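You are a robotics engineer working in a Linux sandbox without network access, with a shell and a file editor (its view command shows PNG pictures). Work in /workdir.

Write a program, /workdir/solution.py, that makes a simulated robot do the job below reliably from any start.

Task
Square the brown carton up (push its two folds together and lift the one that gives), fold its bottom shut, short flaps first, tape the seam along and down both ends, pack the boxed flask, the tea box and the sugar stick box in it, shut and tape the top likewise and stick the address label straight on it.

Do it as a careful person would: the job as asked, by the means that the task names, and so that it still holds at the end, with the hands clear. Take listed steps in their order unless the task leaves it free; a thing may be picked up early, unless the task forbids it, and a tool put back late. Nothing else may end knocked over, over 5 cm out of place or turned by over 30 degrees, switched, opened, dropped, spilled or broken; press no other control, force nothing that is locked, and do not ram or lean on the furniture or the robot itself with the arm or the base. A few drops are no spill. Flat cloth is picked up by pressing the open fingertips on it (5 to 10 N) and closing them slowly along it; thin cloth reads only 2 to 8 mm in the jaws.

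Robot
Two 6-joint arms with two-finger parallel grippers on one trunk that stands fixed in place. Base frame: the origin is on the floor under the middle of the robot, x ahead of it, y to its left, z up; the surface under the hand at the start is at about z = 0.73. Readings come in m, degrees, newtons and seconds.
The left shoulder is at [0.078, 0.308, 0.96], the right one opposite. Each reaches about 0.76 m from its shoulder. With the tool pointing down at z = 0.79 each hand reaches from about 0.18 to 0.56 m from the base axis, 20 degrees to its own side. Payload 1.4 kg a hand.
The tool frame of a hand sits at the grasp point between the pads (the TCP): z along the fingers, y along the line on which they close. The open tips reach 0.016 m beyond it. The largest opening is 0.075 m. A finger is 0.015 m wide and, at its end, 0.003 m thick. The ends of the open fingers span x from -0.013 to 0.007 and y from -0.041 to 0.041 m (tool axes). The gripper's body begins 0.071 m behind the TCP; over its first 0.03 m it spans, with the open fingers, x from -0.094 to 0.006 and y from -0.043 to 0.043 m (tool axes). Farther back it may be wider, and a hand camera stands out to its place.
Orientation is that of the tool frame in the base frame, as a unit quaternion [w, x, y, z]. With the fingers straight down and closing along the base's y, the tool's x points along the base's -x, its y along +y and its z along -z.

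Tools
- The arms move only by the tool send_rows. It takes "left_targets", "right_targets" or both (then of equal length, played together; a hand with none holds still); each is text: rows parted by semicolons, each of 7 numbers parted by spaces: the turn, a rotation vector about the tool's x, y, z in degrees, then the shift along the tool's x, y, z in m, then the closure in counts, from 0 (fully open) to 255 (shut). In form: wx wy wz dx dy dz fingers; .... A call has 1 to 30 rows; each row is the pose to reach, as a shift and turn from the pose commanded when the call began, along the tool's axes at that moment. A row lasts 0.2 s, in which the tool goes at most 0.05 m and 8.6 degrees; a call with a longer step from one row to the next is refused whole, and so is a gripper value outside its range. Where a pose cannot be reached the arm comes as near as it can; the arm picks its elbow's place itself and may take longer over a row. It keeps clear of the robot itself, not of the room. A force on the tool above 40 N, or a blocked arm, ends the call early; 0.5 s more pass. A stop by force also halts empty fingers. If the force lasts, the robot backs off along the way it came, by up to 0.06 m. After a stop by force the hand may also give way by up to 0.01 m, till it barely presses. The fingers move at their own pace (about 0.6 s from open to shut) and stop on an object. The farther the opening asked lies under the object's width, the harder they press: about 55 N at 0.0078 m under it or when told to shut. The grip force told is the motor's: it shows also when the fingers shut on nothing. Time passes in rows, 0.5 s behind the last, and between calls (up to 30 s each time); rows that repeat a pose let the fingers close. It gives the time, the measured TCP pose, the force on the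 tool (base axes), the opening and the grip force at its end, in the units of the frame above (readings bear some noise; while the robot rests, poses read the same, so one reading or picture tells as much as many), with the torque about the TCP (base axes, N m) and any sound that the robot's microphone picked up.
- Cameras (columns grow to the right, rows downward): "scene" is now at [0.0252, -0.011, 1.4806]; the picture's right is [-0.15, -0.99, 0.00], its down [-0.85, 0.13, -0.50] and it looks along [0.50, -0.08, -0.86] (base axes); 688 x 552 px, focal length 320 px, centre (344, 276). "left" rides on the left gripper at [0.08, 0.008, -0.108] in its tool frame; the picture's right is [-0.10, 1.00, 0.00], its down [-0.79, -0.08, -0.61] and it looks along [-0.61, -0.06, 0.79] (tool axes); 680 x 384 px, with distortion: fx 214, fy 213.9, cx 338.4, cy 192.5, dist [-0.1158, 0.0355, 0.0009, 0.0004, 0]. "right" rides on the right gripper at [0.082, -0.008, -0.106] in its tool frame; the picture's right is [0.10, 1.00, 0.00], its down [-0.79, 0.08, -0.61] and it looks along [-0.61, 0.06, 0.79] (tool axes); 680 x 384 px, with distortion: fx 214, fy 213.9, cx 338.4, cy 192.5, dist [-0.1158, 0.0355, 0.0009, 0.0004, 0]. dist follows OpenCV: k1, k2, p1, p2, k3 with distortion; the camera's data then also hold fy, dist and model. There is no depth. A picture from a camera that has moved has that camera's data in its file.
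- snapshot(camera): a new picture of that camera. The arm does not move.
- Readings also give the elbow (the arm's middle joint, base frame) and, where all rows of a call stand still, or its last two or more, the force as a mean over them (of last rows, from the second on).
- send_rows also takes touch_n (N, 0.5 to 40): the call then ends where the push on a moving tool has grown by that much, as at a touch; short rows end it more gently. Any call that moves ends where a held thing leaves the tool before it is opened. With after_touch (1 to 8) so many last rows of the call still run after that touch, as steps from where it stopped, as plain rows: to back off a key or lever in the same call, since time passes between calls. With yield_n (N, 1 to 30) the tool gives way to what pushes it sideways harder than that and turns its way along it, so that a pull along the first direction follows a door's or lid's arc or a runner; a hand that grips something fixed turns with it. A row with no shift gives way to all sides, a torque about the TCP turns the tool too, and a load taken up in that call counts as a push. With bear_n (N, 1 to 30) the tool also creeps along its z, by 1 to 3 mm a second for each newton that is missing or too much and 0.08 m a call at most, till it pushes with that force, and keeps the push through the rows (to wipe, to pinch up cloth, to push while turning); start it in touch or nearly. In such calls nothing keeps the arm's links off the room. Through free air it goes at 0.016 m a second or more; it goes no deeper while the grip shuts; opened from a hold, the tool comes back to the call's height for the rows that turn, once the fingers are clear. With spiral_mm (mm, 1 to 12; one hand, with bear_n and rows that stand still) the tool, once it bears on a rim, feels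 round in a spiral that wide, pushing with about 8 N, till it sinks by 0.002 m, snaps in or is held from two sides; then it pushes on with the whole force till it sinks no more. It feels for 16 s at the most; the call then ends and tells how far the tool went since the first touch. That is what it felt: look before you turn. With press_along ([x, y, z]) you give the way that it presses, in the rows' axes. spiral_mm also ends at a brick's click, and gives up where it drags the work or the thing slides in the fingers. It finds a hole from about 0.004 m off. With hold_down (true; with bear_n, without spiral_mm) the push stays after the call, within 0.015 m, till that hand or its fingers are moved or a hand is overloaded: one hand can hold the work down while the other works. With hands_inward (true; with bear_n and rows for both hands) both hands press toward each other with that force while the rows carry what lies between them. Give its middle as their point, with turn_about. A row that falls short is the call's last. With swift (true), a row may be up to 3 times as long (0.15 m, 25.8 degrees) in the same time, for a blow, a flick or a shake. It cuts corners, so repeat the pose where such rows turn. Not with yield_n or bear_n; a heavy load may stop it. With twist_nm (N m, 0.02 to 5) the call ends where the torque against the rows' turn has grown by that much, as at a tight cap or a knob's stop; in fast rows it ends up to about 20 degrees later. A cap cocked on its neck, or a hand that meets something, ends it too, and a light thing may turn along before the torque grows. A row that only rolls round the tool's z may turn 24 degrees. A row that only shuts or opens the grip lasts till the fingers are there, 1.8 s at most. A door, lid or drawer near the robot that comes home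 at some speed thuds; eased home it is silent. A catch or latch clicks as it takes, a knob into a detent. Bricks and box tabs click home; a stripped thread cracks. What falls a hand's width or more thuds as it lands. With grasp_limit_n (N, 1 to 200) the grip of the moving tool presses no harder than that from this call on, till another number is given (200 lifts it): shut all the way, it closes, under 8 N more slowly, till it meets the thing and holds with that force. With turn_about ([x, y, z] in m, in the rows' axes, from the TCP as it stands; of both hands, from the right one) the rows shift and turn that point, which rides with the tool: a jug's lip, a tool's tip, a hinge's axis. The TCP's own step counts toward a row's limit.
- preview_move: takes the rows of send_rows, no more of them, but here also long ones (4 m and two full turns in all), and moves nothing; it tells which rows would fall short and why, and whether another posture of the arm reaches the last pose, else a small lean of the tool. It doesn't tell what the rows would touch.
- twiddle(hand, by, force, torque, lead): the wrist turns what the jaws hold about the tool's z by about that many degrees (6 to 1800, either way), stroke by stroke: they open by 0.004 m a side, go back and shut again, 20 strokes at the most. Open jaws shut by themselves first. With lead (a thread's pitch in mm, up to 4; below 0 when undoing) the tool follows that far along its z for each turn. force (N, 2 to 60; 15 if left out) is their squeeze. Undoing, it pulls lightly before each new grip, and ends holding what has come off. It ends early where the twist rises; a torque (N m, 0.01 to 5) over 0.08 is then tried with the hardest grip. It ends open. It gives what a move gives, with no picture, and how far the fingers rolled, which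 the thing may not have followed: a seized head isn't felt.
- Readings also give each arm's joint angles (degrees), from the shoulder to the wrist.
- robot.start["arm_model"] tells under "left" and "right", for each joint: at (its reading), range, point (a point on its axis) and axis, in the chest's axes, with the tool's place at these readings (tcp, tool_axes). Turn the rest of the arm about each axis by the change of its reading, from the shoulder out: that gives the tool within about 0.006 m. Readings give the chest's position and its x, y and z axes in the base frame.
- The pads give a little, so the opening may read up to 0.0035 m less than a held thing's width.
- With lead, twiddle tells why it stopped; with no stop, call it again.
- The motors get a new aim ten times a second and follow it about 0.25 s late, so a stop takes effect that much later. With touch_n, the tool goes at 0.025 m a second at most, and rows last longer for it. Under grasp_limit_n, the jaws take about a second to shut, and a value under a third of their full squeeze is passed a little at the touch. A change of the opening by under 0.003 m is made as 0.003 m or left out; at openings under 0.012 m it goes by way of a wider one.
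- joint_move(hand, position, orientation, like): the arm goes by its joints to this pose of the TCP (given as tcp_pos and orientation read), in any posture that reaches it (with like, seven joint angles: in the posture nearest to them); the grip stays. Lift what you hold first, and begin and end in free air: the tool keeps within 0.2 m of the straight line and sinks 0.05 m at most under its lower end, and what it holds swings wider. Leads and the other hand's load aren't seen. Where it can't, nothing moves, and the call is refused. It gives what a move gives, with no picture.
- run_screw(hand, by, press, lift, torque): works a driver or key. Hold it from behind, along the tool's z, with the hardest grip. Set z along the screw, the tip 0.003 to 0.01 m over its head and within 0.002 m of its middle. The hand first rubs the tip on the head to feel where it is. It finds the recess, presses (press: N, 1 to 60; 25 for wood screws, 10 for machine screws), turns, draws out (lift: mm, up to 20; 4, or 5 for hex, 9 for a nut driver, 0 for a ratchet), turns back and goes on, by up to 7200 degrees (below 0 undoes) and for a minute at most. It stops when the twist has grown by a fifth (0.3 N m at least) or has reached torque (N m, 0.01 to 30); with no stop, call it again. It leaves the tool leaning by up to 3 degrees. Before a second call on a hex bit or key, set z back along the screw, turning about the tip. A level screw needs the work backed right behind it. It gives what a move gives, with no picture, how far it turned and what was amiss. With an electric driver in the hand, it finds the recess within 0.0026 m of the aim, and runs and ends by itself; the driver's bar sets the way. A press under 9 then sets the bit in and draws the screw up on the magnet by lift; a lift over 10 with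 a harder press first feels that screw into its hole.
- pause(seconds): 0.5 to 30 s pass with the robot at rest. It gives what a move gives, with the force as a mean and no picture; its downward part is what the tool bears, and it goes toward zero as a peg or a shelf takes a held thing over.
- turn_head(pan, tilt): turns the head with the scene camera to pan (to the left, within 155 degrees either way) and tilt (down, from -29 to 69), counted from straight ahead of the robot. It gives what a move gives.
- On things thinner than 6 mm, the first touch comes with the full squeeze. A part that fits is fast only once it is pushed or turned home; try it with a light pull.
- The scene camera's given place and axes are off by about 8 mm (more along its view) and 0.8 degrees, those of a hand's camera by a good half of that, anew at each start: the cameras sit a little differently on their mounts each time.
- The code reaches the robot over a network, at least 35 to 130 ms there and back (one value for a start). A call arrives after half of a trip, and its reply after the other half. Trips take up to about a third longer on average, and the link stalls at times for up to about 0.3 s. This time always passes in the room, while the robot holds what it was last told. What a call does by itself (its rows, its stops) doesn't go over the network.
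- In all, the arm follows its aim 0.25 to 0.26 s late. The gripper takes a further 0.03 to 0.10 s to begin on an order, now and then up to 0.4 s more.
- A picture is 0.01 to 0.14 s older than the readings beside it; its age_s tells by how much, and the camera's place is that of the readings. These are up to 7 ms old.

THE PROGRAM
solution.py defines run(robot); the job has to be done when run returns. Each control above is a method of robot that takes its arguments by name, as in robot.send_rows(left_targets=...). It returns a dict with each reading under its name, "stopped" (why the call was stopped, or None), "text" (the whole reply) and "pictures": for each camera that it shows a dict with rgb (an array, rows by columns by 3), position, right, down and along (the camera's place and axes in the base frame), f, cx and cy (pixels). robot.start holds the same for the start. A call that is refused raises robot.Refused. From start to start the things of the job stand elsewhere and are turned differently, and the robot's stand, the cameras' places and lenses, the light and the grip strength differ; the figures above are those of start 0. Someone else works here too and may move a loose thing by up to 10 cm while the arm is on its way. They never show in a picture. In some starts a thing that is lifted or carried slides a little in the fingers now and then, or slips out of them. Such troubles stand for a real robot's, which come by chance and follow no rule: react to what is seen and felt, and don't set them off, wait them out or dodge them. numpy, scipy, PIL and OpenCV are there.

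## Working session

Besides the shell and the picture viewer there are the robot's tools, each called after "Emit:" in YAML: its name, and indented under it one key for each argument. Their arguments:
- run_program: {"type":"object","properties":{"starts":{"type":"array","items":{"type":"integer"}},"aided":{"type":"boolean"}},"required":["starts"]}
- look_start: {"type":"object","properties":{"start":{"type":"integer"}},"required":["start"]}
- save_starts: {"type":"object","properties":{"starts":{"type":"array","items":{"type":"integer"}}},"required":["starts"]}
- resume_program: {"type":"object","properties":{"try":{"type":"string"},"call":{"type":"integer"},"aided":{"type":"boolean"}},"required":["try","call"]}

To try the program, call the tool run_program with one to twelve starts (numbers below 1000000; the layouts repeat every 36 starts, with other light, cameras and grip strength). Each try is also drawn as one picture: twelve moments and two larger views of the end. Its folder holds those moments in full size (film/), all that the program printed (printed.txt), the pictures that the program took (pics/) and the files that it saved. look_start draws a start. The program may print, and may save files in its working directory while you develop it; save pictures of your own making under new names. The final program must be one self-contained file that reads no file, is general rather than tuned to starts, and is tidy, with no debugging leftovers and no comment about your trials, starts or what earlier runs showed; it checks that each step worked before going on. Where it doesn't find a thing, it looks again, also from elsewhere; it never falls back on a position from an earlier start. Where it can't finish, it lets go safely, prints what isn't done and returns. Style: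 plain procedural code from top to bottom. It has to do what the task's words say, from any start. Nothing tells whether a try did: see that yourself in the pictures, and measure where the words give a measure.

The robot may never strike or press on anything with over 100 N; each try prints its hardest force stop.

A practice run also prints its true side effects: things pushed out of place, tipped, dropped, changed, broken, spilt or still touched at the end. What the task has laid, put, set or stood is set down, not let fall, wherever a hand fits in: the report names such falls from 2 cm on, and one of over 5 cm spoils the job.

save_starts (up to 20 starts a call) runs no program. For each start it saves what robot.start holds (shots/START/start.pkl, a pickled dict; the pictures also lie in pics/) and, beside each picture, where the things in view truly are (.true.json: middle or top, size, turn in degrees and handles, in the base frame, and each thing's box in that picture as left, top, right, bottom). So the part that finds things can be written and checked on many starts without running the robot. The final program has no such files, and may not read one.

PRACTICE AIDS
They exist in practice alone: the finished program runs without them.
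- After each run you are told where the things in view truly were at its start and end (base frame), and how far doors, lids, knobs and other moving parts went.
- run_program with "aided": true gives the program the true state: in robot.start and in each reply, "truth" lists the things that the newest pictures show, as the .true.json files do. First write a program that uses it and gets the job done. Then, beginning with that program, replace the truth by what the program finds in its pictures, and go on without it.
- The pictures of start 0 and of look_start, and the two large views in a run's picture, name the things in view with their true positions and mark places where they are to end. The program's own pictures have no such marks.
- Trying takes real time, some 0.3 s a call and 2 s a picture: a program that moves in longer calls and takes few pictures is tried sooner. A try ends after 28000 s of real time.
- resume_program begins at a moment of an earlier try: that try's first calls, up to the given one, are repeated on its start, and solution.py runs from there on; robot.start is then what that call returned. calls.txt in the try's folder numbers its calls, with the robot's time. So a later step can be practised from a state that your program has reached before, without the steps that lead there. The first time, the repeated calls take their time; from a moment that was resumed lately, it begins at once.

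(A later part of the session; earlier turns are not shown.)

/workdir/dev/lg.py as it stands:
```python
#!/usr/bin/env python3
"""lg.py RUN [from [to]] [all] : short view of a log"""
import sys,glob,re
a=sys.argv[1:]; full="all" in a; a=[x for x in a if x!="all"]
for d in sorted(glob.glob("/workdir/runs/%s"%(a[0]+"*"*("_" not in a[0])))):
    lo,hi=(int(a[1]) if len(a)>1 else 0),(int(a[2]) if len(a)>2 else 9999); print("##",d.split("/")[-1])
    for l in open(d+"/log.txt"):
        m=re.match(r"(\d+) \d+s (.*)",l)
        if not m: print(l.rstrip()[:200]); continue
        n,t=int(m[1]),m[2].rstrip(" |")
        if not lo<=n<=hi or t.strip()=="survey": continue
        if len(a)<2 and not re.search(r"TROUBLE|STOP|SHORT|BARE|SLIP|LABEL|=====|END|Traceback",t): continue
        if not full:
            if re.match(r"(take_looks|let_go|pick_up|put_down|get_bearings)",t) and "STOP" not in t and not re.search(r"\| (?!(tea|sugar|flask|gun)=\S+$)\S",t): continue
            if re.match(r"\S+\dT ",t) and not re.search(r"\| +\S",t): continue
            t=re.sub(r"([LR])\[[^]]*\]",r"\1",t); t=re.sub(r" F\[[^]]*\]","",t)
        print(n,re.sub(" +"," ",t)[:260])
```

```bash
cd /workdir && python3 dev/lg.py 134_start157 78 216 all | grep -v "pick_up\|put_down\|find \[" | cut -c1-230 | head -70; sed -n '/^def slide_flat/,/^def standing_/p' src/*.py | head -70
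```

```text
## 134_start157
78 through:1309 |R[334,-200,812] e[-3,-4,-5] r1 F[1,0,-2] o75.0
79 slide_flat:1449T |R[201,-560,1016] e[1,0,-4] r0 F[-1,1,-1] o75.0
80  survey [flat 0.93 [381,-228] -3]
81 drag:1316T |L[354,-63,805] e[1,1,1] r0 F[-2,4,0] o75.0
82 drag:1316T |R[373,-309,811] e[-1,-1,2] r0 F[1,0,0] o75.0
84 through:1309 |L[356,-66,771] e[2,-1,3] r0 F[0,0,0] o75.0 |R[375,-309,776] e[1,-1,2] r0 F[-2,0,1] o75.0
85 through:1309 |L[355,-63,758] e[1,1,4] r0 F[-3,4,8] o74.9 |R[373,-307,759] e[0,0,0] r0 F[-3,0,7] o74.9
86 SHORT through:1309 left row 10 (row 10: the arm would meet the robot's body; short by 0.004 m and 1.0 degrees)
86 through:1309 |L[287,-65,758] e[2,-1,4] r2 F[2,3,10] o74.8 |R[393,-284,759] e[-5,-3,1] r1 F[-4,-4,8] o74.7 | C=[349,-130,732,-75,0]
87 through:1309 |L[283,-61,803] e[-2,3,-11] r1 F[1,0,-1] o75.0 |R[395,-282,813] e[-3,-1,-6] r1 F[-2,0,-2] o75.0
89 slide_flat:1449T |L[200,562,1020] e[0,2,0] r0 F[0,0,0] o75.0
90 slide_flat:1449T |R[200,-561,1018] e[0,-1,-2] r0 F[1,0,-2] o75.0
91  survey [flat 0.94 [370,-212] 16]
92 pop_open:1410T |L[304,13,806] e[1,0,2] r0 F[1,1,-3] o0.3
93 pop_open:1411T |R[427,-445,812] e[-1,-1,2] r0 F[4,-2,0] o19.1
95 SHORT pop_open:1413 left row 2 (row 2: the arm would meet the robot's body; short by 0.007 m and 0.0 degrees)
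95 pop_open:1413 |L[304,13,783] e[2,0,24] r0 F[0,0,2] o0.3 |R[428,-446,782] e[0,-2,18] r1 F[0,0,1] o19.1
96 SHORT pop_open:1415 left row 1 (row 1: the arm would meet the robot's body; short by 0.007 m and 0.0 degrees)
97 SHORT pop_open:1415 left row 1 (row 1: the arm would meet the robot's body; short by 0.008 m and 1.0 degrees)
97 pop_open:1415 |L[303,12,783] e[1,-1,39] r0 F[0,0,1] o0.3 |R[427,-445,770] e[0,-2,21] r1 F[1,-1,1] o19.1
98 pop_open:1418 |L e[1,-1,39] r0 F[0,0,1] o0.3 |R[397,-374,761] e[-21,36,-9] r9 F[0,-1,0] o19.2 | C=[344,-88,732,-78,0]
98 TROUBLE pop_open:1421 the fingers aren't at the folds
100 let_go:1184 |L[290,31,877] e[11,-12,28] r7 F[3,-2,-2] o15.3 |R e[-21,36,-10] r9 F[0,-1,0] o19.2
101 let_go:1184 |R[399,-403,830] e[-1,2,-3] r1 F[-3,2,-1] o34.2
103 stand_back:2475T |L[200,559,1017] e[0,-1,-3] r0 F[0,-1,-2] o75.0
104 stand_back:2475T |R[203,-561,1018] e[3,-1,-2] r0 F[2,-2,1] o74.6
105 ===== 1 square the carton real 155s
106  plan lift=[500,-170]60(0.8) 0.6s
120 prepare:2435T |L[201,559,1018] e[1,-1,-2] r0 F[0,-3,-2] o75.0
121  survey [flask 0.79 [414,316] -6 err [-1,2] 0]
122 drag:1316T |R[358,-171,810] e[1,1,2] r0 F[1,0,1] o74.6
124 through:1309 |R[359,-170,775] e[2,1,2] r0 F[0,0,2] o74.6
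125 through:1309 |R[356,-172,760] e[-1,-1,2] r0 F[-1,0,6] o74.5
126 through:1309 |R[367,-223,760] e[2,2,2] r1 F[2,5,7] o74.7 | C=[348,-134,732,-75,0]
127 through:1309 |R[362,-226,813] e[-3,0,-5] r1 F[0,0,-2] o74.6
128 slide_flat:1449T |R[201,-560,1017] e[1,0,-3] r0 F[0,0,-1] o74.6
129  survey [flat 0.94 [368,-217] 15]
130 pop_open:1410T |L[302,9,805] e[1,1,1] r0 F[-1,1,-2] o0.5
131 pop_open:1411T |R[425,-450,813] e[-1,-1,3] r1 F[-4,2,1] o19.6
133 SHORT pop_open:1413 left row 2 (row 2: the arm would meet the robot's body; short by 0.009 m and 0.0 degrees)
133 pop_open:1413 |L[302,8,783] e[1,0,24] r0 F[0,1,0] o0.5 |R[426,-451,783] e[1,-2,18] r1 F[2,-1,0] o19.6
134 SHORT pop_open:1415 left row 1 (row 1: the arm would meet the robot's body; short by 0.006 m and 0.0 degrees)
135 SHORT pop_open:1415 left row 1 (row 1: the arm would meet the robot's body; short by 0.007 m and 1.0 degrees)
135 pop_open:1415 |L[302,8,783] e[1,0,39] r0 F[0,0,1] o0.5 |R[426,-450,771] e[1,-1,21] r0 F[-2,1,1] o19.6
136 pop_open:1418 |L e[1,0,39] r0 F[0,0,2] o0.5 |R[393,-377,761] e[-23,38,-10] r10 F[-2,1,0] o19.6 | C=[343,-90,732,-78,0]
136 TROUBLE pop_open:1421 the fingers aren't at the folds
138 let_go:1184 |L[288,28,879] e[10,-11,30] r6 F[1,-1,0] o15.5 |R e[-23,38,-10] r10 F[-1,-1,0] o19.6
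139 let_go:1184 |R[396,-406,829] e[0,2,-3] r1 F[-4,2,0] o34.6
141 stand_back:2475T |L[200,560,1017] e[0,0,-3] r0 F[-1,-3,-3] o74.8
142 stand_back:2475T |R[202,-559,1018] e[2,1,-2] r1 F[2,-4,3] o74.6
143 ===== 1 square the carton real 212s
144  plan lift=[500,-170]60(0.8) 0.6s
145 drag:1316T |R[357,-174,810] e[1,0,2] r0 F[-2,-1,1] o74.6
147 through:1309 |R[357,-174,775] e[1,0,2] r0 F[0,0,0] o74.6
148 through:1309 |R[356,-174,760] e[0,0,2] r0 F[2,0,6] o74.6
149 through:1309 |R[369,-234,760] e[4,4,2] r1 F[-2,5,9] o74.4 | C=[343,-147,732,-72,0]
150 through:1309 |R[362,-238,813] e[-3,1,-5] r1 F[0,1,-1] o74.6
151 slide_flat:1449T |R[200,-560,1016] e[0,0,-4] r0 F[0,1,-2] o74.6
152  survey [flat 0.94 [367,-228] 18]
153 drag:1316T |R[366,-229,808] e[1,0,0] r0 F[0,0,0] o74.6
155 through:1309 |R[366,-228,775] e[1,1,2] r0 F[-1,-2,1] o74.6
156 through:1309 |R[365,-229,760] e[0,0,2] r0 F[0,0,7] o74.6
157 through:1309 |R[385,-206,759] e[-4,-3,1] r1 F[-4,-2,6] o74.6 | C=[365,-126,732,-76,0]
158 through:1309 |R[388,-205,812] e[-2,-2,-6] r1 F[0,0,-2] o74.6
159 slide_flat:1449T |R[200,-561,1018] e[0,-1,-2] r0 F[1,0,-2] o74.6
160  survey [flat 0.93 [384,-209] 14]
161 drag:1316T |R[382,-209,811] e[1,0,3] r0 F[0,0,1] o74.6
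163 through:1309 |R[383,-209,775] e[2,1,2] r0 F[-2,-1,1] o74.6
164 through:1309 |R[381,-210,759] e[-1,-1,2] r0 F[-4,0,9] o74.5
def slide_flat(goal, spots):
    drag(THINGS["flat"], goal, spots, 5)
    THINGS["flat"] = (*goal, THINGS["flat"][2])
    rest(*HANDS)
    survey("flat")


def place_flat():
    """Slides the flat carton to where it is squared, if need be by way of a place where both hands reach it to turn it."""
    (centre, yaw), roomy = PLAN["square"], PLAN["turn"][0]
    for _ in range(7):
        flat, things = THINGS["flat"], obstacles("flat")
        if abs(flat[1] - yaw) > 5:
            goals = [(spot, yaw) for spot in (centre, roomy) if turning_ease((flat, (spot, yaw)), things) > -0.1]
            slide_flat(*((goals[0], FOR_TURNING) if goals else ((roomy, flat[1]), FOR_SLIDING)))
        else:
            PLAN.pop("square at this yaw", None)
            goal = choose("square at this yaw", *centre[:2], flat[1], (0,), *squaring_ratings(things), span=0.03, step=0.01)
            now, then = (min(rating(place) for rating in squaring_ratings(things)) for place in (flat, goal))
            if now > min(then - 0.2, 0.5):
                return
            slide_flat(goal, FOR_SLIDING)


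def square_carton():
    if STATE["form"] == "lying":
        (centre, yaw), angle = find_carton(), max(80 + STATE["shear"], 5)
        flat = (centre - 0.0815 * heading(yaw + 90), yaw)
        travel("left", at_left_fold(flat, 0.008, 0.04))
        travel("right", opened_to((flat[0] - 0.03 * heading(yaw + 90) + 0.03 * Z, yaw), angle))
        move("left", at_left_fold(flat, 0.008), at_left_fold(flat, 0.008, down=3), speed=0.05)
        move("right", opened_to((flat[0] - 0.03 * heading(yaw + 90), yaw), angle), speed=0.06)
        over_fold(flat, 0.003, angle)
        return
    prepare("flat")
    place_flat()
    over_fold(*pop_open(THINGS["flat"]), 60)


def foot_of(form, start, goal, part):
    """A lying carton's far lower edge, when that has slid this part of the way to where the carton is to stand."""
    depth, _, high = LYING[form]
    foot = goal[0] - turn(Z, goal[1]) @ (SKID[form] + (high / 2 - 0.002) * X)
    return blend((on_table(*start[0][:2]) + depth / 2 * heading(start[1]), start[1]), (foot, goal[1]), part)


def trail(form, start, goal):
    """Footprints of the lower part of the carton while it is stood up."""
    stages = [(*foot_of(form, start, goal, part), behind, ahead) for part, behind, ahead in ((0.15, 0.11, 0.05), (0.45, 0.08, 0.07), (0.8, 0.05, 0.1))]
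    return [(foot + (ahead - behind) / 2 * heading(yaw), yaw, (ahead + behind, LYING[form][1], 0.075)) for foot, yaw, behind, ahead in stages]


def standing_up(form, start, goal, swing, k, pitch, flap, part, rise=0.0, back=0.0, width=0.0):
```

```bash
cd /workdir && ls && wc -l src/*.py && cat dev/mk.py
```

```text
__pycache__
dev
pics
runs
shots
solution.py
solution_run124.py.bak
solution_run128.py.bak
solution_run133.py.bak
src
src_ctx12
src_ctx15
src_ctx16
src_ctx18
src_ctx19
src_ctx20
src_ctx21
src_ctx22
start0
v
   456 src/1_arm.py
   602 src/2_vision.py
   293 src/3_things.py
   299 src/4_erect.py
   452 src/5_close.py
    75 src/6_pack.py
    91 src/7_label.py
   184 src/8_plan.py
    65 src/9_run.py
  2517 total
#!/usr/bin/env python3
"""mk.py [until=N] [snap=f1,f2] [resume=RUN:CALL] [ex=file] [clean] -> solution.py"""
import sys, glob, base64, zlib, py_compile
a = dict(x.split("=", 1) if "=" in x else (x, 1) for x in sys.argv[1:])
s = "".join(open(f).read() for f in sorted(glob.glob("/workdir/src/[0-9]_*.py")))
if "clean" not in a:
    res = None
    s = s.replace("            PLAN[stage], score = place, value - cost\n", "            PLAN[stage], score = place, value - cost\n            STATE.setdefault('scores', {})[stage] = value\n")
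    if "resume" in a:
        run, call = a["resume"].split(":")
        res = (int(call), base64.b64encode(zlib.compress(open(f"/workdir/runs/{run}/dbg/ck_{call}.pkl", "rb").read())).decode())
    s += "\nTRIES, UNTIL, SNAP, KEEP, RESUME = %d, %d, %r, True, %r\n" % (int(a.get("tries", 6)), int(a.get("until", 99)), a.get("snap", "").split(","), res)
    s += open("/workdir/dev/overlay.py").read()
    if "ex" in a: s += open("/workdir/dev/" + a["ex"]).read()
open("/workdir/solution.py", "w").write(s); py_compile.compile("/workdir/solution.py", doraise=True)
```

```bash
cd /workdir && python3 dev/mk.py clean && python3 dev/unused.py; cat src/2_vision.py
```

```text
unused function run
undefined set()
# ---------------------------------------------------------------- pictures

# Colours are logarithms of red/green and blue/green, counted from the table's.
NEUTRAL = (0.18, -0.13)
BROWN = (0.38, -0.43)
ORANGE = (0.6, -0.83)
PLATE = block((0.039, 0, 0.87), (0.238, 0.856, 0))
FINGERS = [np.array(part) / 1000 for part in (
    [[5.6, -38.3, 16], [4.2, -41.2, 16], [-6.1, -37.5, 13.6], [-39.5, -37.5, -32.6], [7, -43.9, -12.8]],
    [[-39.5, -37.5, -32.6], [7, -43.9, -12.8], [7, -64.1, -61.7]],
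    [[5, 37.7, 16], [4.8, 40.1, 16], [-7.4, 37.5, 14.9], [-39.7, 37.5, -36], [7, 43.9, -13.2]],
    [[-39.7, 37.5, -36], [7, 43.9, -13.2], [7, 59.4, -50.5], [7, 59.5, -70]])]


def project(view, points):
    d = (points - view["position"]) @ view["axes"]
    return view["middle"] + view["f"] * d[..., :2] / np.maximum(d[..., 2:], 0.02)


def on_level(view, pixels, z):
    rays = np.c_[(pixels - view["middle"]) / view["f"], np.ones(len(pixels))] @ view["axes"].T
    return view["position"] + rays * (z - view["position"][2]) / rays[:, 2:]


def corrected(view, error):
    """The view of a camera that is shifted and turned on its mount."""
    return dict(view, position=view["position"] + view["axes"] @ error[:3], axes=view["axes"] @ Rotation.from_rotvec(error[3:]).as_matrix())


def carried(view, old, new):
    """The view of a camera that rides along from one pose of the tool to another."""
    R = new[1] @ old[1].T
    return dict(view, position=new[0] + R @ (view["position"] - old[0]), axes=R @ view["axes"])


def develop(picture, camera):
    """A picture without distortion and its colours, where the robot's readings place it."""
    rgb = np.asarray(picture["rgb"])
    if picture.get("dist") is not None:
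        lens = np.array([[picture["f"], 0, picture["cx"]], [0, picture["fy"], picture["cy"]], [0, 0, 1]])
        rgb = cv2.undistort(rgb, lens, np.array(picture["dist"], float))
    light = np.log(cv2.GaussianBlur(rgb.astype(np.float32), (0, 0), 0.7) + 1)
    colour = np.dstack([light[..., 0] - light[..., 1], light[..., 2] - light[..., 1], light[..., 1]])
    if camera not in STATE["table colour"]:
        bright = colour[colour[..., 2] > np.percentile(colour[..., 2], 30)]
        blueness = bright[:, 1] - bright[:, 0]
        STATE["table colour"][camera] = np.median(bright[blueness > np.percentile(blueness, 95) - 0.08], axis=0)
    return {"rgb": rgb, "colour": colour - STATE["table colour"][camera], "f": picture["f"], "position": np.array(picture["position"]),
            "axes": np.column_stack([picture[k] for k in ("right", "down", "along")]),
            "middle": np.array([picture["cx"], picture["cy"]]) - 0.5, "print": 7 if camera == "scene" else 31}


def look(camera="scene"):
    """A new picture, from where the camera truly is, with the parts marked that the robot hides."""
    picture = STATE["robot"].snapshot(camera=camera)["pictures"][camera]
    view = corrected(develop(picture, camera), STATE["mount"][camera])
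    if camera in HANDS:
        view = carried(view, read_pose(camera), pose(camera))
    arms = np.zeros(view["rgb"].shape[:2], np.uint8)
    for hand in HANDS:
        middles, radii = present_body(hand)
        middles, radii = np.vstack([middles, np.linspace(root(hand), middles[0], 6)]), np.r_[radii, np.full(6, 0.06)]
        for pixel, depth, radius in zip(project(view, middles), (middles - view["position"]) @ view["axes"][:, 2], radii):
            if depth > 0.05:
                cv2.circle(arms, (int(pixel[0]), int(pixel[1])), int(view["f"] * (radius + 0.02) / depth), 1, -1)
    grey = (distance(view, NEUTRAL) < 0.13) | (view["colour"][..., 2] < -1.6)
    solid = cv2.morphologyEx((grey * arms).astype(np.uint8), cv2.MORPH_OPEN, np.ones((4, 4)))
    if camera == "scene":
        solid |= outline(view, [PLATE])
    return dict(view, hidden=cv2.dilate(solid, np.ones((5, 5))) > 0)


def distance(view, colour):
    return np.hypot(view["colour"][..., 0] - colour[0], view["colour"][..., 1] - colour[1])


def tinted(view, colour):
    """Evidence for a colour: +1 on it, -1 on the table and on grey, NaN on other colours and behind the arms."""
    length = np.hypot(*colour)
    along = view["colour"][..., :2] @ colour / length
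    aside = view["colour"][..., :2] @ (colour[1], -colour[0]) / length
    other = (np.abs(aside) > 0.16 + 0.1 * length) & (distance(view, NEUTRAL) > 0.13)
    evidence = np.where(distance(view, NEUTRAL) < 0.06, -1, np.clip(2 * along / length - 1, -1, 1))
    return np.where(other | view["hidden"], np.nan, evidence).astype(np.float32)


def without_print(evidence, width):
    """Evidence for a convex thing with the print and the glare on it left out; these may cut it by this width."""
    patches = cv2.morphologyEx(cv2.morphologyEx((evidence > 0).astype(np.uint8), cv2.MORPH_OPEN, np.ones((3, 3))), cv2.MORPH_CLOSE, np.ones((width, width)))
    for contour in cv2.findContours(patches, cv2.RETR_EXTERNAL, cv2.CHAIN_APPROX_SIMPLE)[0]:
        hull = cv2.convexHull(contour)
        if cv2.contourArea(hull) < 1.7 * cv2.contourArea(contour):
            cv2.fillConvexPoly(patches, hull, 1)
    return np.where((cv2.erode(patches, np.ones((5, 5))) > 0) & ~(evidence > 0.5), 0.5, evidence)


def in_front(view, points):
    return ((points - view["position"]) @ view["axes"][:, 2]).min() > 0.03


def outline(view, parts):
    mask = np.zeros(view["rgb"].shape[:2], np.uint8)
    for part in parts:
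        if in_front(view, part):
            cv2.fillConvexPoly(mask, cv2.convexHull(np.round(16 * project(view, part)).astype(np.int32)), 1, shift=4)
    return mask


def edge_points(view, parts, evidence, reach):
    """Where the evidence steps down near the outline of the parts: the two corners of each edge, the place between
    them, the outward direction and the pixel."""
    uv, first, spots = project(view, np.concatenate(parts)), 0, [np.zeros((0, 3))]
    for part in parts:
        hull = first + cv2.convexHull(uv[first:first + len(part)].astype(np.float32), returnPoints=False)[:, 0]
        first += len(part)
        for i, j in zip(hull, np.roll(hull, -1)) if in_front(view, part) else ():
            count = min(int(np.linalg.norm(uv[j] - uv[i]) / 2.5), 60)
            spots.append(np.c_[np.full(count, i), np.full(count, j), (np.arange(count) + 0.5) / max(count, 1)])
    i, j, part = np.concatenate(spots).T
    i, j, part = i.astype(int), j.astype(int), part[:, None]
    along = (uv[j] - uv[i]) / np.linalg.norm(uv[j] - uv[i], axis=1)[:, None]
    out = along[:, ::-1] * [1, -1]
    at = uv[i] + part * (uv[j] - uv[i])
    outer = map_coordinates(outline(view, parts), (at + 1.8 * out).T[::-1], order=0, cval=1) == 0
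    i, j, part, along, out, at = (a[outer] for a in (i, j, part, along, out, at))
    offsets = np.arange(-reach - 2, reach + 2.1, 0.25)
    across = at[:, None] + offsets[:, None] * out[:, None]
    line = np.mean([map_coordinates(evidence, (across + k * along[:, None]).T[::-1], order=1, cval=np.nan).T for k in (-1, 0, 1)], axis=0)
    step = np.nan_to_num(sum(line[:, 8 - k:len(offsets) - 8 - k] - line[:, 8 + k:len(offsets) - 8 + k] for k in (2, 4, 6, 8)) / 8)
    best = (step * (1 - 0.3 * (offsets[8:-8] / reach) ** 2)).argmax(1)
    keep = (step.max(1) > 0.3) & (best > 0) & (best < step.shape[1] - 1)
    return [a[keep] for a in (i, j, part, out, at + offsets[8 + best][:, None] * out)]


def fit(scenes, guess, spread, reaches=(10, 6, 3, 2)):
    """Moves a model till its outline lies on the steps of the evidence. scenes(x) gives, for each picture, the view,
    the model's convex parts and the evidence. Returns x and how many points of the outline agree with it."""
    x, spread = np.array(guess, float), np.array(spread, float)
    for reach in reaches:
        found = [edge_points(*scene, reach) for scene in scenes(x)]

        def misfit(x):
            gaps = []
            for (view, parts, _), (i, j, part, out, at) in zip(scenes(x), found):
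                uv = project(view, np.concatenate(parts))
                gaps.append(((uv[i] + part * (uv[j] - uv[i]) - at) * out).sum(1))
            return np.concatenate(gaps)

        gaps, step = misfit(x), np.zeros(len(x))
        slopes = np.column_stack([(misfit(x + 0.01 * change) - gaps) / 0.01 for change in np.diag(spread)])
        for scale in (1, 0.5, 0.25, 0.25, 0.25):
            weights = 1 / (1 + ((gaps + slopes @ step) / (scale * reach)) ** 2) / max(reach, 3) ** 2
            step = -np.linalg.solve(slopes.T * weights @ slopes + np.eye(len(x)), slopes.T * weights @ gaps + (x - guess) / spread)
        x = x + step * spread
    return x, int((np.abs(gaps + slopes @ step) < 1).sum())


def climb(view, model, evidence, guess, spread):
    """Shifts a model till it covers as much of the evidence as it can. Returns what it covers and its parameters."""
    evidence, reluctance = np.nan_to_num(evidence), 3 + 0.001 * outline(view, model(guess)).sum()

    def cover(x):
        mask = outline(view, model(x))
        left, top, width, height = cv2.boundingRect(mask)
        window = np.s_[top:top + height, left:left + width]
        return (evidence[window] * mask[window]).sum() - reluctance * (((x - guess) / spread) ** 2).sum()

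    x = np.array(guess, float)
    best = cover(x)
    for scale in (1, 0.5, 0.25, 0.12):
        for _ in range(8):
            before = best
            for change in np.vstack([np.diag(spread), -np.diag(spread)]) * scale:
                score = cover(x + change)
                if score > best:
                    best, x = score, x + change
            if best == before:
                break
    return best, x


def locate(view, model, evidence, guesses, spread):
    """The parameters of a model that suit a picture best, and how well they do: 1 for a whole and sharp match."""
    spread = np.array(spread, float)
    x = max((climb(view, model, evidence, np.array(guess, float), spread) for guess in guesses), key=lambda found: found[0])[1]
    x = fit(lambda x: [(view, model(x), evidence)], x, spread)[0]
    mask = outline(view, model(x))
    width = int(np.sqrt(mask.sum()) / 8) * 2 + 5
    band = np.ones((width, width))
    inside, around = evidence[mask > cv2.erode(mask, band)], evidence[cv2.dilate(mask, band) > mask]
    if min(np.isfinite(inside).sum() - 0.2 * len(inside), np.isfinite(around).sum() - 0.15 * len(around)) <= 0:
        return x, 0.0
    return x, (np.nanmean(inside) - np.nanmean(around)) / 2


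def share(pixels, region):
    """Which part of a region the pixels take up."""
    return pixels[region > 0].sum() / (np.count_nonzero(region) + 1)


def blobs(view, evidence, z, count=2):
    """Where the largest patches of evidence lie over the table, taken to be at the height z."""
    mask = cv2.morphologyEx((np.nan_to_num(evidence) > 0).astype(np.uint8), cv2.MORPH_CLOSE, np.ones((5, 5)))
    _, _, stats, middles = cv2.connectedComponentsWithStats(cv2.morphologyEx(mask, cv2.MORPH_OPEN, np.ones((3, 3))))
    spots = on_level(view, middles[1:], z)[np.argsort(-stats[1:, cv2.CC_STAT_AREA]), :2]
    near, left = STATE["edges"]
    return spots[(spots[:, 0] > near - 0.05) & (spots[:, 0] < 1.05) & (spots[:, 1] < left + 0.05) & (spots[:, 1] > -0.9)][:count]


# ---------------------------------------------------------------- the things

BOXES = {"flask": ((0.17, 0.054, 0.054), (-0.13, 0.07)), "tea": ((0.115, 0.052, 0.042), (-0.27, -0.46)), "sugar": ((0.11, 0.045, 0.035), (0.63, 0.07))}
ROLL = np.array([[0.033 + 0.055 * cos(a), 0.0075 + 0.055 * sin(a), w] for a in range(0, 360, 20) for w in (-0.024, 0.024)])
HUB = np.array([[0.033 + 0.03 * cos(a), 0.0075 + 0.03 * sin(a), 0.024] for a in range(0, 360, 30)])
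GUN = [ROLL, block((-0.09, -0.018, 0), (0.126, 0.022, 0.03))]
NOSE = block((0.1415, -0.0505, 0), (0.024, 0.024, 0.05))
SIDE_PLATE = np.array([[x, y, -0.029] for x, y in ((-0.045, 0.021), (-0.045, -0.028), (0.15, -0.06), (0.15, -0.04), (0.065, 0.02))])
ON_PLATE = (0, 0)  # the gun's roll about its length and the droop of its tail
ATTITUDES = [ON_PLATE, (90, 6), (180, 4), (270, 22), (270, -48)]
LABEL = block((-0.026, 0, 0.075), (0.114, 0.076, 0))
LEAFLET = np.array([[-0.0965, -0.21, 0], [-0.0965, 0.21, 0], [0.06, -0.21, 0.265], [0.06, 0.21, 0.265]])
FLAT = [np.array([[u + du, v, np.interp(v, (0.035, 0.203), (0.0135, 0.0055))] for du in (0, 0.091) for v in strip])
        for u in (-0.1365, -0.0455, 0.0455) for strip in ((0.203, 0.12), (0.12, 0.035), (0.035, -0.045), (-0.045, -0.125), (-0.125, -0.203))]


def shape(name, view):
    """A thing's parts in its own frame, the evidence for it in a picture, its size and the yaws at which to look for it."""
    light = np.where(view["hidden"], np.nan, view["colour"][..., 2])
    if name in BOXES:
        size, colour = BOXES[name]
        size = THINGS[name][2] if name in THINGS else size
        return [block((0, 0, size[2] / 2), size)], without_print(tinted(view, colour), view["print"]), size, range(0, 180, 45)
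    if name == "gun":
        warm = np.maximum(view["colour"][..., :2] @ (1.0, -1.0) - 0.3, 2 * view["colour"][..., 0] - 1.2)
        warm = np.where(np.isnan(light) | (distance(view, BROWN) < 0.12), np.nan, np.clip(3 * warm - 1.5, -1, 1))
        return [part + 0.029 * Z for part in GUN], warm, (0.307, 0.125, 0.058), range(0, 360, 45)
    if name == "feeder":
        grey = (distance(view, (0.08, -0.04)) < 0.2) & (view["colour"][..., 0] > -0.06)
        dark = np.where(grey & ~view["hidden"], np.clip(-2.5 * light - 1.2, -1, 1), -1)
        between = cv2.morphologyEx(cv2.morphologyEx((dark > 0).astype(np.uint8), cv2.MORPH_OPEN, np.ones((2, 2))), cv2.MORPH_CLOSE, np.ones((35, 35)))
        dark = np.where(distance(view, NEUTRAL) < 0.12, np.where(between, 1, np.nan), dark)
        return [block((0, 0, 0.0375), (0.118, 0.12, 0.075)), LABEL], dark, (0.156, 0.12, 0.075), (-20, 20)
    if name == "leaflet":
        grey = (distance(view, NEUTRAL) < 0.1) & ~view["hidden"]
        at_back = light[grey & (outline(view, [block((0.85, -0.2, TABLE + 0.16), (0, 0.7, 0.2))]) > 0)]
        white = np.where(grey, np.clip(12 * (light - np.percentile(np.r_[at_back, 0], 80) + 0.15), -1, 1), -1)
        return [LEAFLET], without_print(np.where(np.isnan(light), np.nan, white), 31), (0.193, 0.42, 0.265, 30), (-15, 15)
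    return FLAT, tinted(view, BROWN), (0.273, 0.413, 0.014), (-20, 20)


def gun_frame(x, roll, droop):
    """The middle and the axes of the gun where it rests on the table, rolled about its length and with its tail drooping."""
    axes = turn(Z, x[2]) @ turn(Y, -droop) @ turn(X, roll)
    return on_table(*x[:2]) - (np.vstack([*GUN, NOSE, SIDE_PLATE]) @ axes[2]).min() * Z, axes


def hub_missed(view, x, attitude):
    """The part of the roll's hub that doesn't show red where it should. The gun's outline alone is much the same lying and on edge."""
    middle, axes = gun_frame(x, *attitude)
    if (view["position"] - middle) @ axes[:, 2] < 0.25 * np.linalg.norm(view["position"] - middle):
        return 0.0
    return share(view["colour"][..., 0] < 0.75, outline(view, [middle + HUB @ axes.T]) * ~view["hidden"])
< truncated lines 265-290 >
    parts, evidence, size, yaws = shape(name, view)
    if tipped:
        parts, size = [block((0, 0, size[0] / 2), size[::-1])], size[::-1]

    def near(guesses):
        if not guesses:
            return None, 0, ON_PLATE
        x, match = locate(view, lambda x: posed(parts, *x), evidence, guesses, (0.02, 0.02, 12))
        return x, match - 0.3 * (name == "gun" and hub_missed(view, x, ON_PLATE)), ON_PLATE

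    found = [near([(*THINGS[name][0][:2], THINGS[name][1])] if name in THINGS and not tipped else [])]
    if name == "gun" and found[0][1] < 0.78:
        found.append(locate_gun(view, evidence))
    if max(match for _, match, _ in found) < 0.6:
        found.append(near([(*spot, yaw) for spot in blobs(view, evidence, TABLE + size[2] / 2) for yaw in yaws]))
    x, match, attitude = max(found, key=lambda option: option[1])
    if match < (0.62 if tipped else 0.5):
        return 0
    THINGS[name] = (on_table(*x[:2]), wrap(x[2]), (0.307, 0.125, 0.15) if attitude[0] % 180 else size)
    if name == "gun":
        STATE["attitude"] = attitude
    return match


def find_either_way(name, view, close_view):
    """Like `find`, but a box is taken to have tipped if that suits the picture much better, or if a hand's picture agrees on it."""
    match = find(name, view)
    if name not in BOXES or match > 0.7 and not close_view or not all(map(at_rest, HANDS)):
        return match
    before = dict(THINGS)
    close = close_view and find(name, close_view, True) and THINGS[name]
    THINGS.update(before)
    rival = find(name, view, True)
    if rival > match + 0.08 or rival and close and np.linalg.norm(close[0] - THINGS[name][0]) < 0.012:
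        return rival
    THINGS.update(before)
    return match


def find_edges(view):
    """The x of the table's near edge and the y of its left edge."""
    blue = ((distance(view, (0, 0)) < 0.07) & (view["colour"][..., 2] > -0.45)).astype(np.uint8)
    _, labels, stats, _ = cv2.connectedComponentsWithStats(cv2.morphologyEx(blue, cv2.MORPH_OPEN, np.ones((3, 3))))
    areas = np.r_[0, stats[1:, cv2.CC_STAT_AREA]]
    spots = on_level(view, np.argwhere(areas[labels] > 0.15 * areas.max())[:, ::-1], TABLE)
    STATE["edges"] = np.percentile(spots[:, 0], 0.5), np.percentile(spots[:, 1], 99.7)


def peer_at(spot):
    """A picture of a spot on the table, taken past the carton by the free hand that gets there best; None if it is out of reach."""
    def rating(option):
        hand, above = option
        sight = np.linspace(spot + 0.06 * Z, above[0] + above[1] @ HAND_BALLS[10, :3], 8)
        return min(ease(hand, [above], obstacles()), 0.5) + min(room(sight, 0, [THINGS["carton"]]), 0.02)

    options = [(hand, way(spot + rise * Z, tool(yaw, pitch), WIDE)) for hand in HANDS if at_rest(hand)
               for rise in (0.2, 0.24, 0.15) for pitch in (65, 80, 50, 35) for yaw in range(-90, 91, 30)]
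    hand, above = best = max(options, key=rating)
    if rating(best) < 0:
        return None
    travel(hand, above)
    view = look(hand)
    rest(hand)
    return view


def find_by_hand(name):
    """Looks with a hand's camera for a thing that the carton may hide: where it was, behind the carton and inside it."""
    before, (centre, yaw, _) = dict(THINGS), THINGS["carton"]
    behind = centre + 0.22 * heading(np.degrees(np.arctan2(centre[1], centre[0])))
    for spot in (THINGS[name][0], behind) if name in THINGS else (behind,):
        view = peer_at(spot)
        if view and find(name, view) > 0.62 and np.linalg.norm(THINGS[name][0] - spot) < 0.2:
            return True
        THINGS.pop(name, None)
        THINGS.update(before)
    view = name in BOXES and STATE["form"] == "upright" and peer_at(centre)
    floor = posed([block(0.03 * Z, (0.17, 0.24, 0))], *centre[:2], yaw)
    if view and share(tinted(view, BOXES[name][1]) > 0.3, outline(view, floor)) > 0.03:
        THINGS[name] = centre, yaw, BOXES[name][0]
        return True
    return False


def survey(*needed, close_view=None):
    """Notes anew where the needed things are. Where one isn't seen, looks again with the hands aside and the head turned,
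    and then with a hand's camera."""
    for pan in (None, -10, 15, -35):
        if pan is not None:
            rest(*[hand for hand in HANDS if not ARMS[hand]["held"] and not ARMS[hand]["way"][3].any()])
            STATE["robot"].turn_head(pan=pan, tilt=62)
        view = look()
        needed = [name for name in needed if not find_either_way(name, view, close_view)]
        if pan is not None:
            STATE["robot"].turn_head(pan=-10, tilt=62)
        if not needed:
            return
    if "carton" in THINGS and any(map(at_rest, HANDS)):
        needed = [name for name in needed if not find_by_hand(name)]
    check(not needed, "can't find the " + " and the ".join(needed))


def glance():
    """Notes things that have clearly been moved. The arms may hide too much of them to tell more."""
    view = look()
    for name, before in list(THINGS.items()):
        if name in (*BOXES, "gun") and (find(name, view) < 0.68 or np.linalg.norm(THINGS[name][0] - before[0]) < 0.025):
            THINGS[name] = before


# ---------------------------------------------------------------- the carton

# A standing carton's yaw points to its far long wall; a lying one's along its flaps, from the near ones to the far ones.
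RIM = {"bottom up": 0.187, "upright": 0.105}
LYING = {"lying": (0.273, 0.247, 0.177), "on end": (0.193, 0.177, 0.247)}
FLAP = 0.085
OPEN, SHUT = (0, 0, 0, 0), (90, 90, 90, 90)


def carton_parts(form, shear, folds):
    """The walls and the upper flaps (left, near, right, far), which are folded inward by these angles."""
    if form in LYING:
        walls = block((0, 0, LYING[form][2] / 2), LYING[form])
        return [walls + np.outer(walls[:, 2], sin(shear) * Y + (cos(shear) - 1) * Z)]
    rim = np.array([[x, y + x * sin(shear), RIM[form]] for x, y in ((0.0885, 0.1235), (-0.0885, 0.1235), (-0.0885, -0.1235), (0.0885, -0.1235))])
    parts = [np.vstack([rim, rim * [1, 1, 0]])]
    for a, b, fold in zip(rim, np.roll(rim, -1, axis=0), folds):
        edge = FLAP * (cos(fold) * Z + sin(fold) * np.cross(Z, b - a) / np.linalg.norm(b - a))
        parts.append(np.array([a, b, a + edge, b + edge]))
    return parts


def carton_at(form, place, folds=OPEN):
    size = LYING[form] if form in LYING else (0.177, 0.247, RIM[form] + 0.004 + FLAP * cos(min(*folds, 90)))
    return on_table(*place[0][:2]), place[1], size


def note_carton(form, place, folds=OPEN):
    THINGS["carton"] = carton_at(form, place, folds)
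    STATE.update(form=form, folds=np.array(folds, float))


def on_rim(form, place):
    return on_table(*place[0][:2]) + RIM.get(form, 0) * Z, place[1]


def drawings(view):
    """The colours of the leaflet's drawings of cartons; NaN elsewhere."""
    leaflet = outline(view, posed([LEAFLET], *THINGS["leaflet"][0][:2], THINGS["leaflet"][1]))
    return np.where(cv2.dilate(leaflet * (tinted(view, BROWN) > 0), np.ones((5, 5)))[..., None] > 0, view["colour"], np.nan)


def match_carton(view, form, folds, wide):
    """How well the carton is seen in this form, near where it was or anywhere, and its place, shear and folds."""
    evidence, shears = np.where(np.isnan(STATE["drawings"][..., 0]), tinted(view, BROWN), np.nan), (0, -35, -65) if form == "lying" else (0,)
    guesses = [(*THINGS["carton"][0][:2], THINGS["carton"][1], 0, *folds)] if "carton" in THINGS else []
    if wide:
        guesses += [(*(spot - 0.085 * sin(shear) * heading(yaw + 90)[:2]), yaw, shear, *folds) for shear in shears
                    for yaw in ((-25, 0, 25) if form in LYING else range(-60, 91, 30))
                    for spot in blobs(view, evidence, TABLE + 0.1, 1)]
    if not guesses:
        return 0, form, None
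    spread = (0.02, 0.02, 12, 2 if "bottom taped" in DONE else 15 if form == "lying" else 5, 4, 4, 4, 4)
    x, match = locate(view, lambda x: posed(carton_parts(form, x[3], x[4:]), *x[:3]), evidence, guesses, spread)
    x[2] = wrap(x[2], 180) if form in LYING else wrap(x[2] - 30, 180) + 30
    return match, form, x


def accept_carton(match, form, x):
    check(match > 0.65, "the carton isn't seen")
    note_carton(form, (x[:2], x[2]), x[4:])
    STATE["shear"] = x[3]
    return on_rim(form, THINGS["carton"])


def find_carton(folds=None):
    """Looks for the carton, whose flaps should stand at `folds`, where it should be and then anywhere.
    Returns the middle of its rim (of its footprint while it lies) and its yaw."""
    folds = STATE["folds"] if folds is None else folds
    found = match_carton(look(), STATE["form"], folds, False)
    if found[0] < 0.72:
        found = match_carton(look(), STATE["form"], folds, True)
    return accept_carton(*found)


def confirm_carton():
    """Makes sure that the carton is still where it was when the hands set out, unless the arms hide too much of it."""
    name, view = "flat" if "flat" in THINGS else "carton", look()
    centre, yaw, size = before = THINGS[name]
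    if view["hidden"][outline(view, posed([block(size[2] / 2 * Z, size)], *centre[:2], yaw)) > 0].mean() > 0.65:
        return
    if name == "flat":
        match, now, THINGS[name] = find(name, view), THINGS[name], before
    else:
        match, _, x = match_carton(view, STATE["form"], STATE["folds"], False)
        now = x[:2], x[2]
    check(match > 0.55 and apart((centre[:2], yaw), (now[0][:2], now[1])) < 0.02, "the carton was moved")


def sprung_back():
    """The angles at which the upper flaps stand when they are let go."""
    return np.maximum(0.58 * (STATE["bent"] - 12.6), 0)


def plausible(view, match, form, x):
    """A match of the outline counts less if the top has the wrong shade: a face is bright, an open carton is dark inside."""
    if x is None:
        return 0
    corners = np.vstack(posed(carton_parts(form, x[3], x[4:]), *x[:3]))
    top = outline(view, [corners[corners[:, 2] > corners[:, 2].max() - 0.03]])
    bright = share(view["colour"][..., 2] > -0.3, top)
    expected = 1 if form in LYING else np.interp(x[4:].min(), (10, 45, 80), (0.15, 0.7, 1))
    return match - 0.5 * abs(bright - expected) + 0.02 * (form == STATE["form"])


def recognise_carton():
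    """Finds out how the carton stands after it was tipped, or after something went wrong."""
    if STATE["bent"].any():
        forms = [(STATE["form"], sprung_back())] + [(STATE["form"], SHUT)] * (STATE["strips"] > 0)
    elif "bottom taped" in DONE:
        forms = [("upright", OPEN)] + [("bottom up", SHUT), ("on end", OPEN)] * (not DONE & set(BOXES))
    else:
        forms = [("lying", OPEN)] + [("bottom up", OPEN)] * (STATE["form"] != "flat")
    view = look()
    found = max((match_carton(view, form, folds, True) for form, folds in forms), key=lambda found: plausible(view, *found))
    if STATE["form"] in ("flat", "lying") and find("flat", view) > max(found[0] - 0.05, 0.65):
        THINGS.pop("carton", None)
        STATE["form"] = "flat"
    else:
        accept_carton(*found)
        THINGS.pop("flat", None)
        STATE["sealed"] = STATE["bent"].any() and STATE["folds"].min() > 75


# ---------------------------------------------------------------- calibration

LOOKS = {"left": [((0.30, 0.12, 0.90), (-25, 85, 0)), ((0.42, 0.10, 0.88), (-40, 60, 0)), ((0.40, 0.20, 0.90), (20, 75, 0)),
                  ((0.42, 0.05, 0.90), (-75, 35, 50)), ((0.42, 0.05, 0.90), (-60, 30, -60))],
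         "right": [((0.30, -0.30, 0.90), (20, 85, 0)), ((0.42, -0.25, 0.88), (5, 55, 0)), ((0.40, -0.45, 0.90), (30, 70, 0)),
                   ((0.43, -0.28, 0.88), (55, 46, 0)), ((0.42, -0.22, 0.90), (20, 30, -90))]}


def calibrate_scene():
    """Finds how the scene camera sits on its mount from the outline of the robot's own base plate."""
    STATE["robot"].turn_head(pan=-10, tilt=62)
    view = look()
    dark = -2 * np.exp(2 * view["colour"][..., 2])
    fits = [fit(lambda x: [(corrected(view, x), [PLATE], dark)], np.zeros(6), (0.01, 0.01, 0.02, 0.02, 0.02, 0.02), (40, 28, 20, 14, 10, 7, 4, 2, 2)[first:])
            for first in (0, 1, 3)]
    error, agree = max(fits, key=lambda found: found[1])
    check(agree > 90, "the base plate isn't seen")
    STATE["mount"]["scene"] = STATE["mount"]["scene"] + error
    find_edges(corrected(view, error))


def take_looks(hand):
    """Pictures of the things from several postures, each with the pose at which it was taken."""
    looks = []
    for p, angles in LOOKS[hand]:
        travel(hand, way(p, tool(*angles), WIDE))
        looks.append((look(hand), joints(hand), pose(hand)))
    rest(hand)
    return looks


def calibrate_arm(hand, looks, home):
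    """Finds the hand camera's place from the fingers in its pictures, then the offsets of the joints from the things in them.
    The readings' position is about true in the posture `home`."""
    view, _, (p, R) = looks[0]
    light = np.log(cv2.GaussianBlur(np.max([v["rgb"].mean(2) for v, _, _ in looks], axis=0), (0, 0), 0.7) + 1)
    dark = 1 - (np.clip(light - np.median(light[300:330, 300:380]), 0.15, 0.75) - 0.15) / 0.3
    fingers = [p + (part * [1, SIDE[hand], 1]) @ R.T for part in FINGERS]
    mount = fit(lambda x: [(corrected(view, np.r_[x, 0, 0, 0]), fingers, dark)], np.zeros(3), np.full(3, 0.005), (24, 16, 10, 5, 3, 2))[0]
    marks = []
    for view, q, at in looks:
        for name in (*BOXES, "flat"):
            parts, evidence = shape(name, view)[:2]
            marks.append((posed(parts, *THINGS[name][0][:2], THINGS[name][1]), evidence))

    def shift(x):
        return forward(hand, home)[0][4] - forward(hand, home + x[:6])[0][4] + x[6:9]

    def scenes(x):
        views = []
        for view, q, at in looks:
            points, axes = forward(hand, q + x[:6])
            views += [carried(corrected(view, np.r_[mount, x[9:]]), at, (points[4] + shift(x), axes))] * 4
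        return [(view, *mark) for view, mark in zip(views, marks)]

    x, agree = fit(scenes, np.zeros(12), (0.7, 0.7, 0.7, 2.5, 2.5, 2.5) + (0.002,) * 3 + (0.005,) * 3, (24, 16, 10, 6, 3, 2))
    check(agree > 300, "the %s hand's pictures don't match the scene" % hand)
    STATE["mount"][hand] = np.r_[mount, x[9:]]
    ARMS[hand].update(offset=x[:6], shift=shift(x))
    ARMS[hand]["way"] = way(*pose(hand), WIDE)


def get_bearings():
    rest(*HANDS)
    STATE["table colour"].clear()
    calibrate_scene()
    THINGS.clear()
    names = (*BOXES, "flat", "gun", "feeder", "leaflet")
    survey(*names)
    STATE["drawings"] = drawings(look())
    STATE.setdefault("gun place", THINGS["gun"])
    for hand in HANDS:
        if not ARMS[hand]["offset"].any():
            before, looks = dict(THINGS), take_looks(hand)
            survey(*names)
            check(all(apart(before[name], THINGS[name]) < 0.015 for name in (*BOXES, "flat")), "something was moved")
            calibrate_arm(hand, looks, ARMS[hand]["home"])
    DONE.add("bearings")
```

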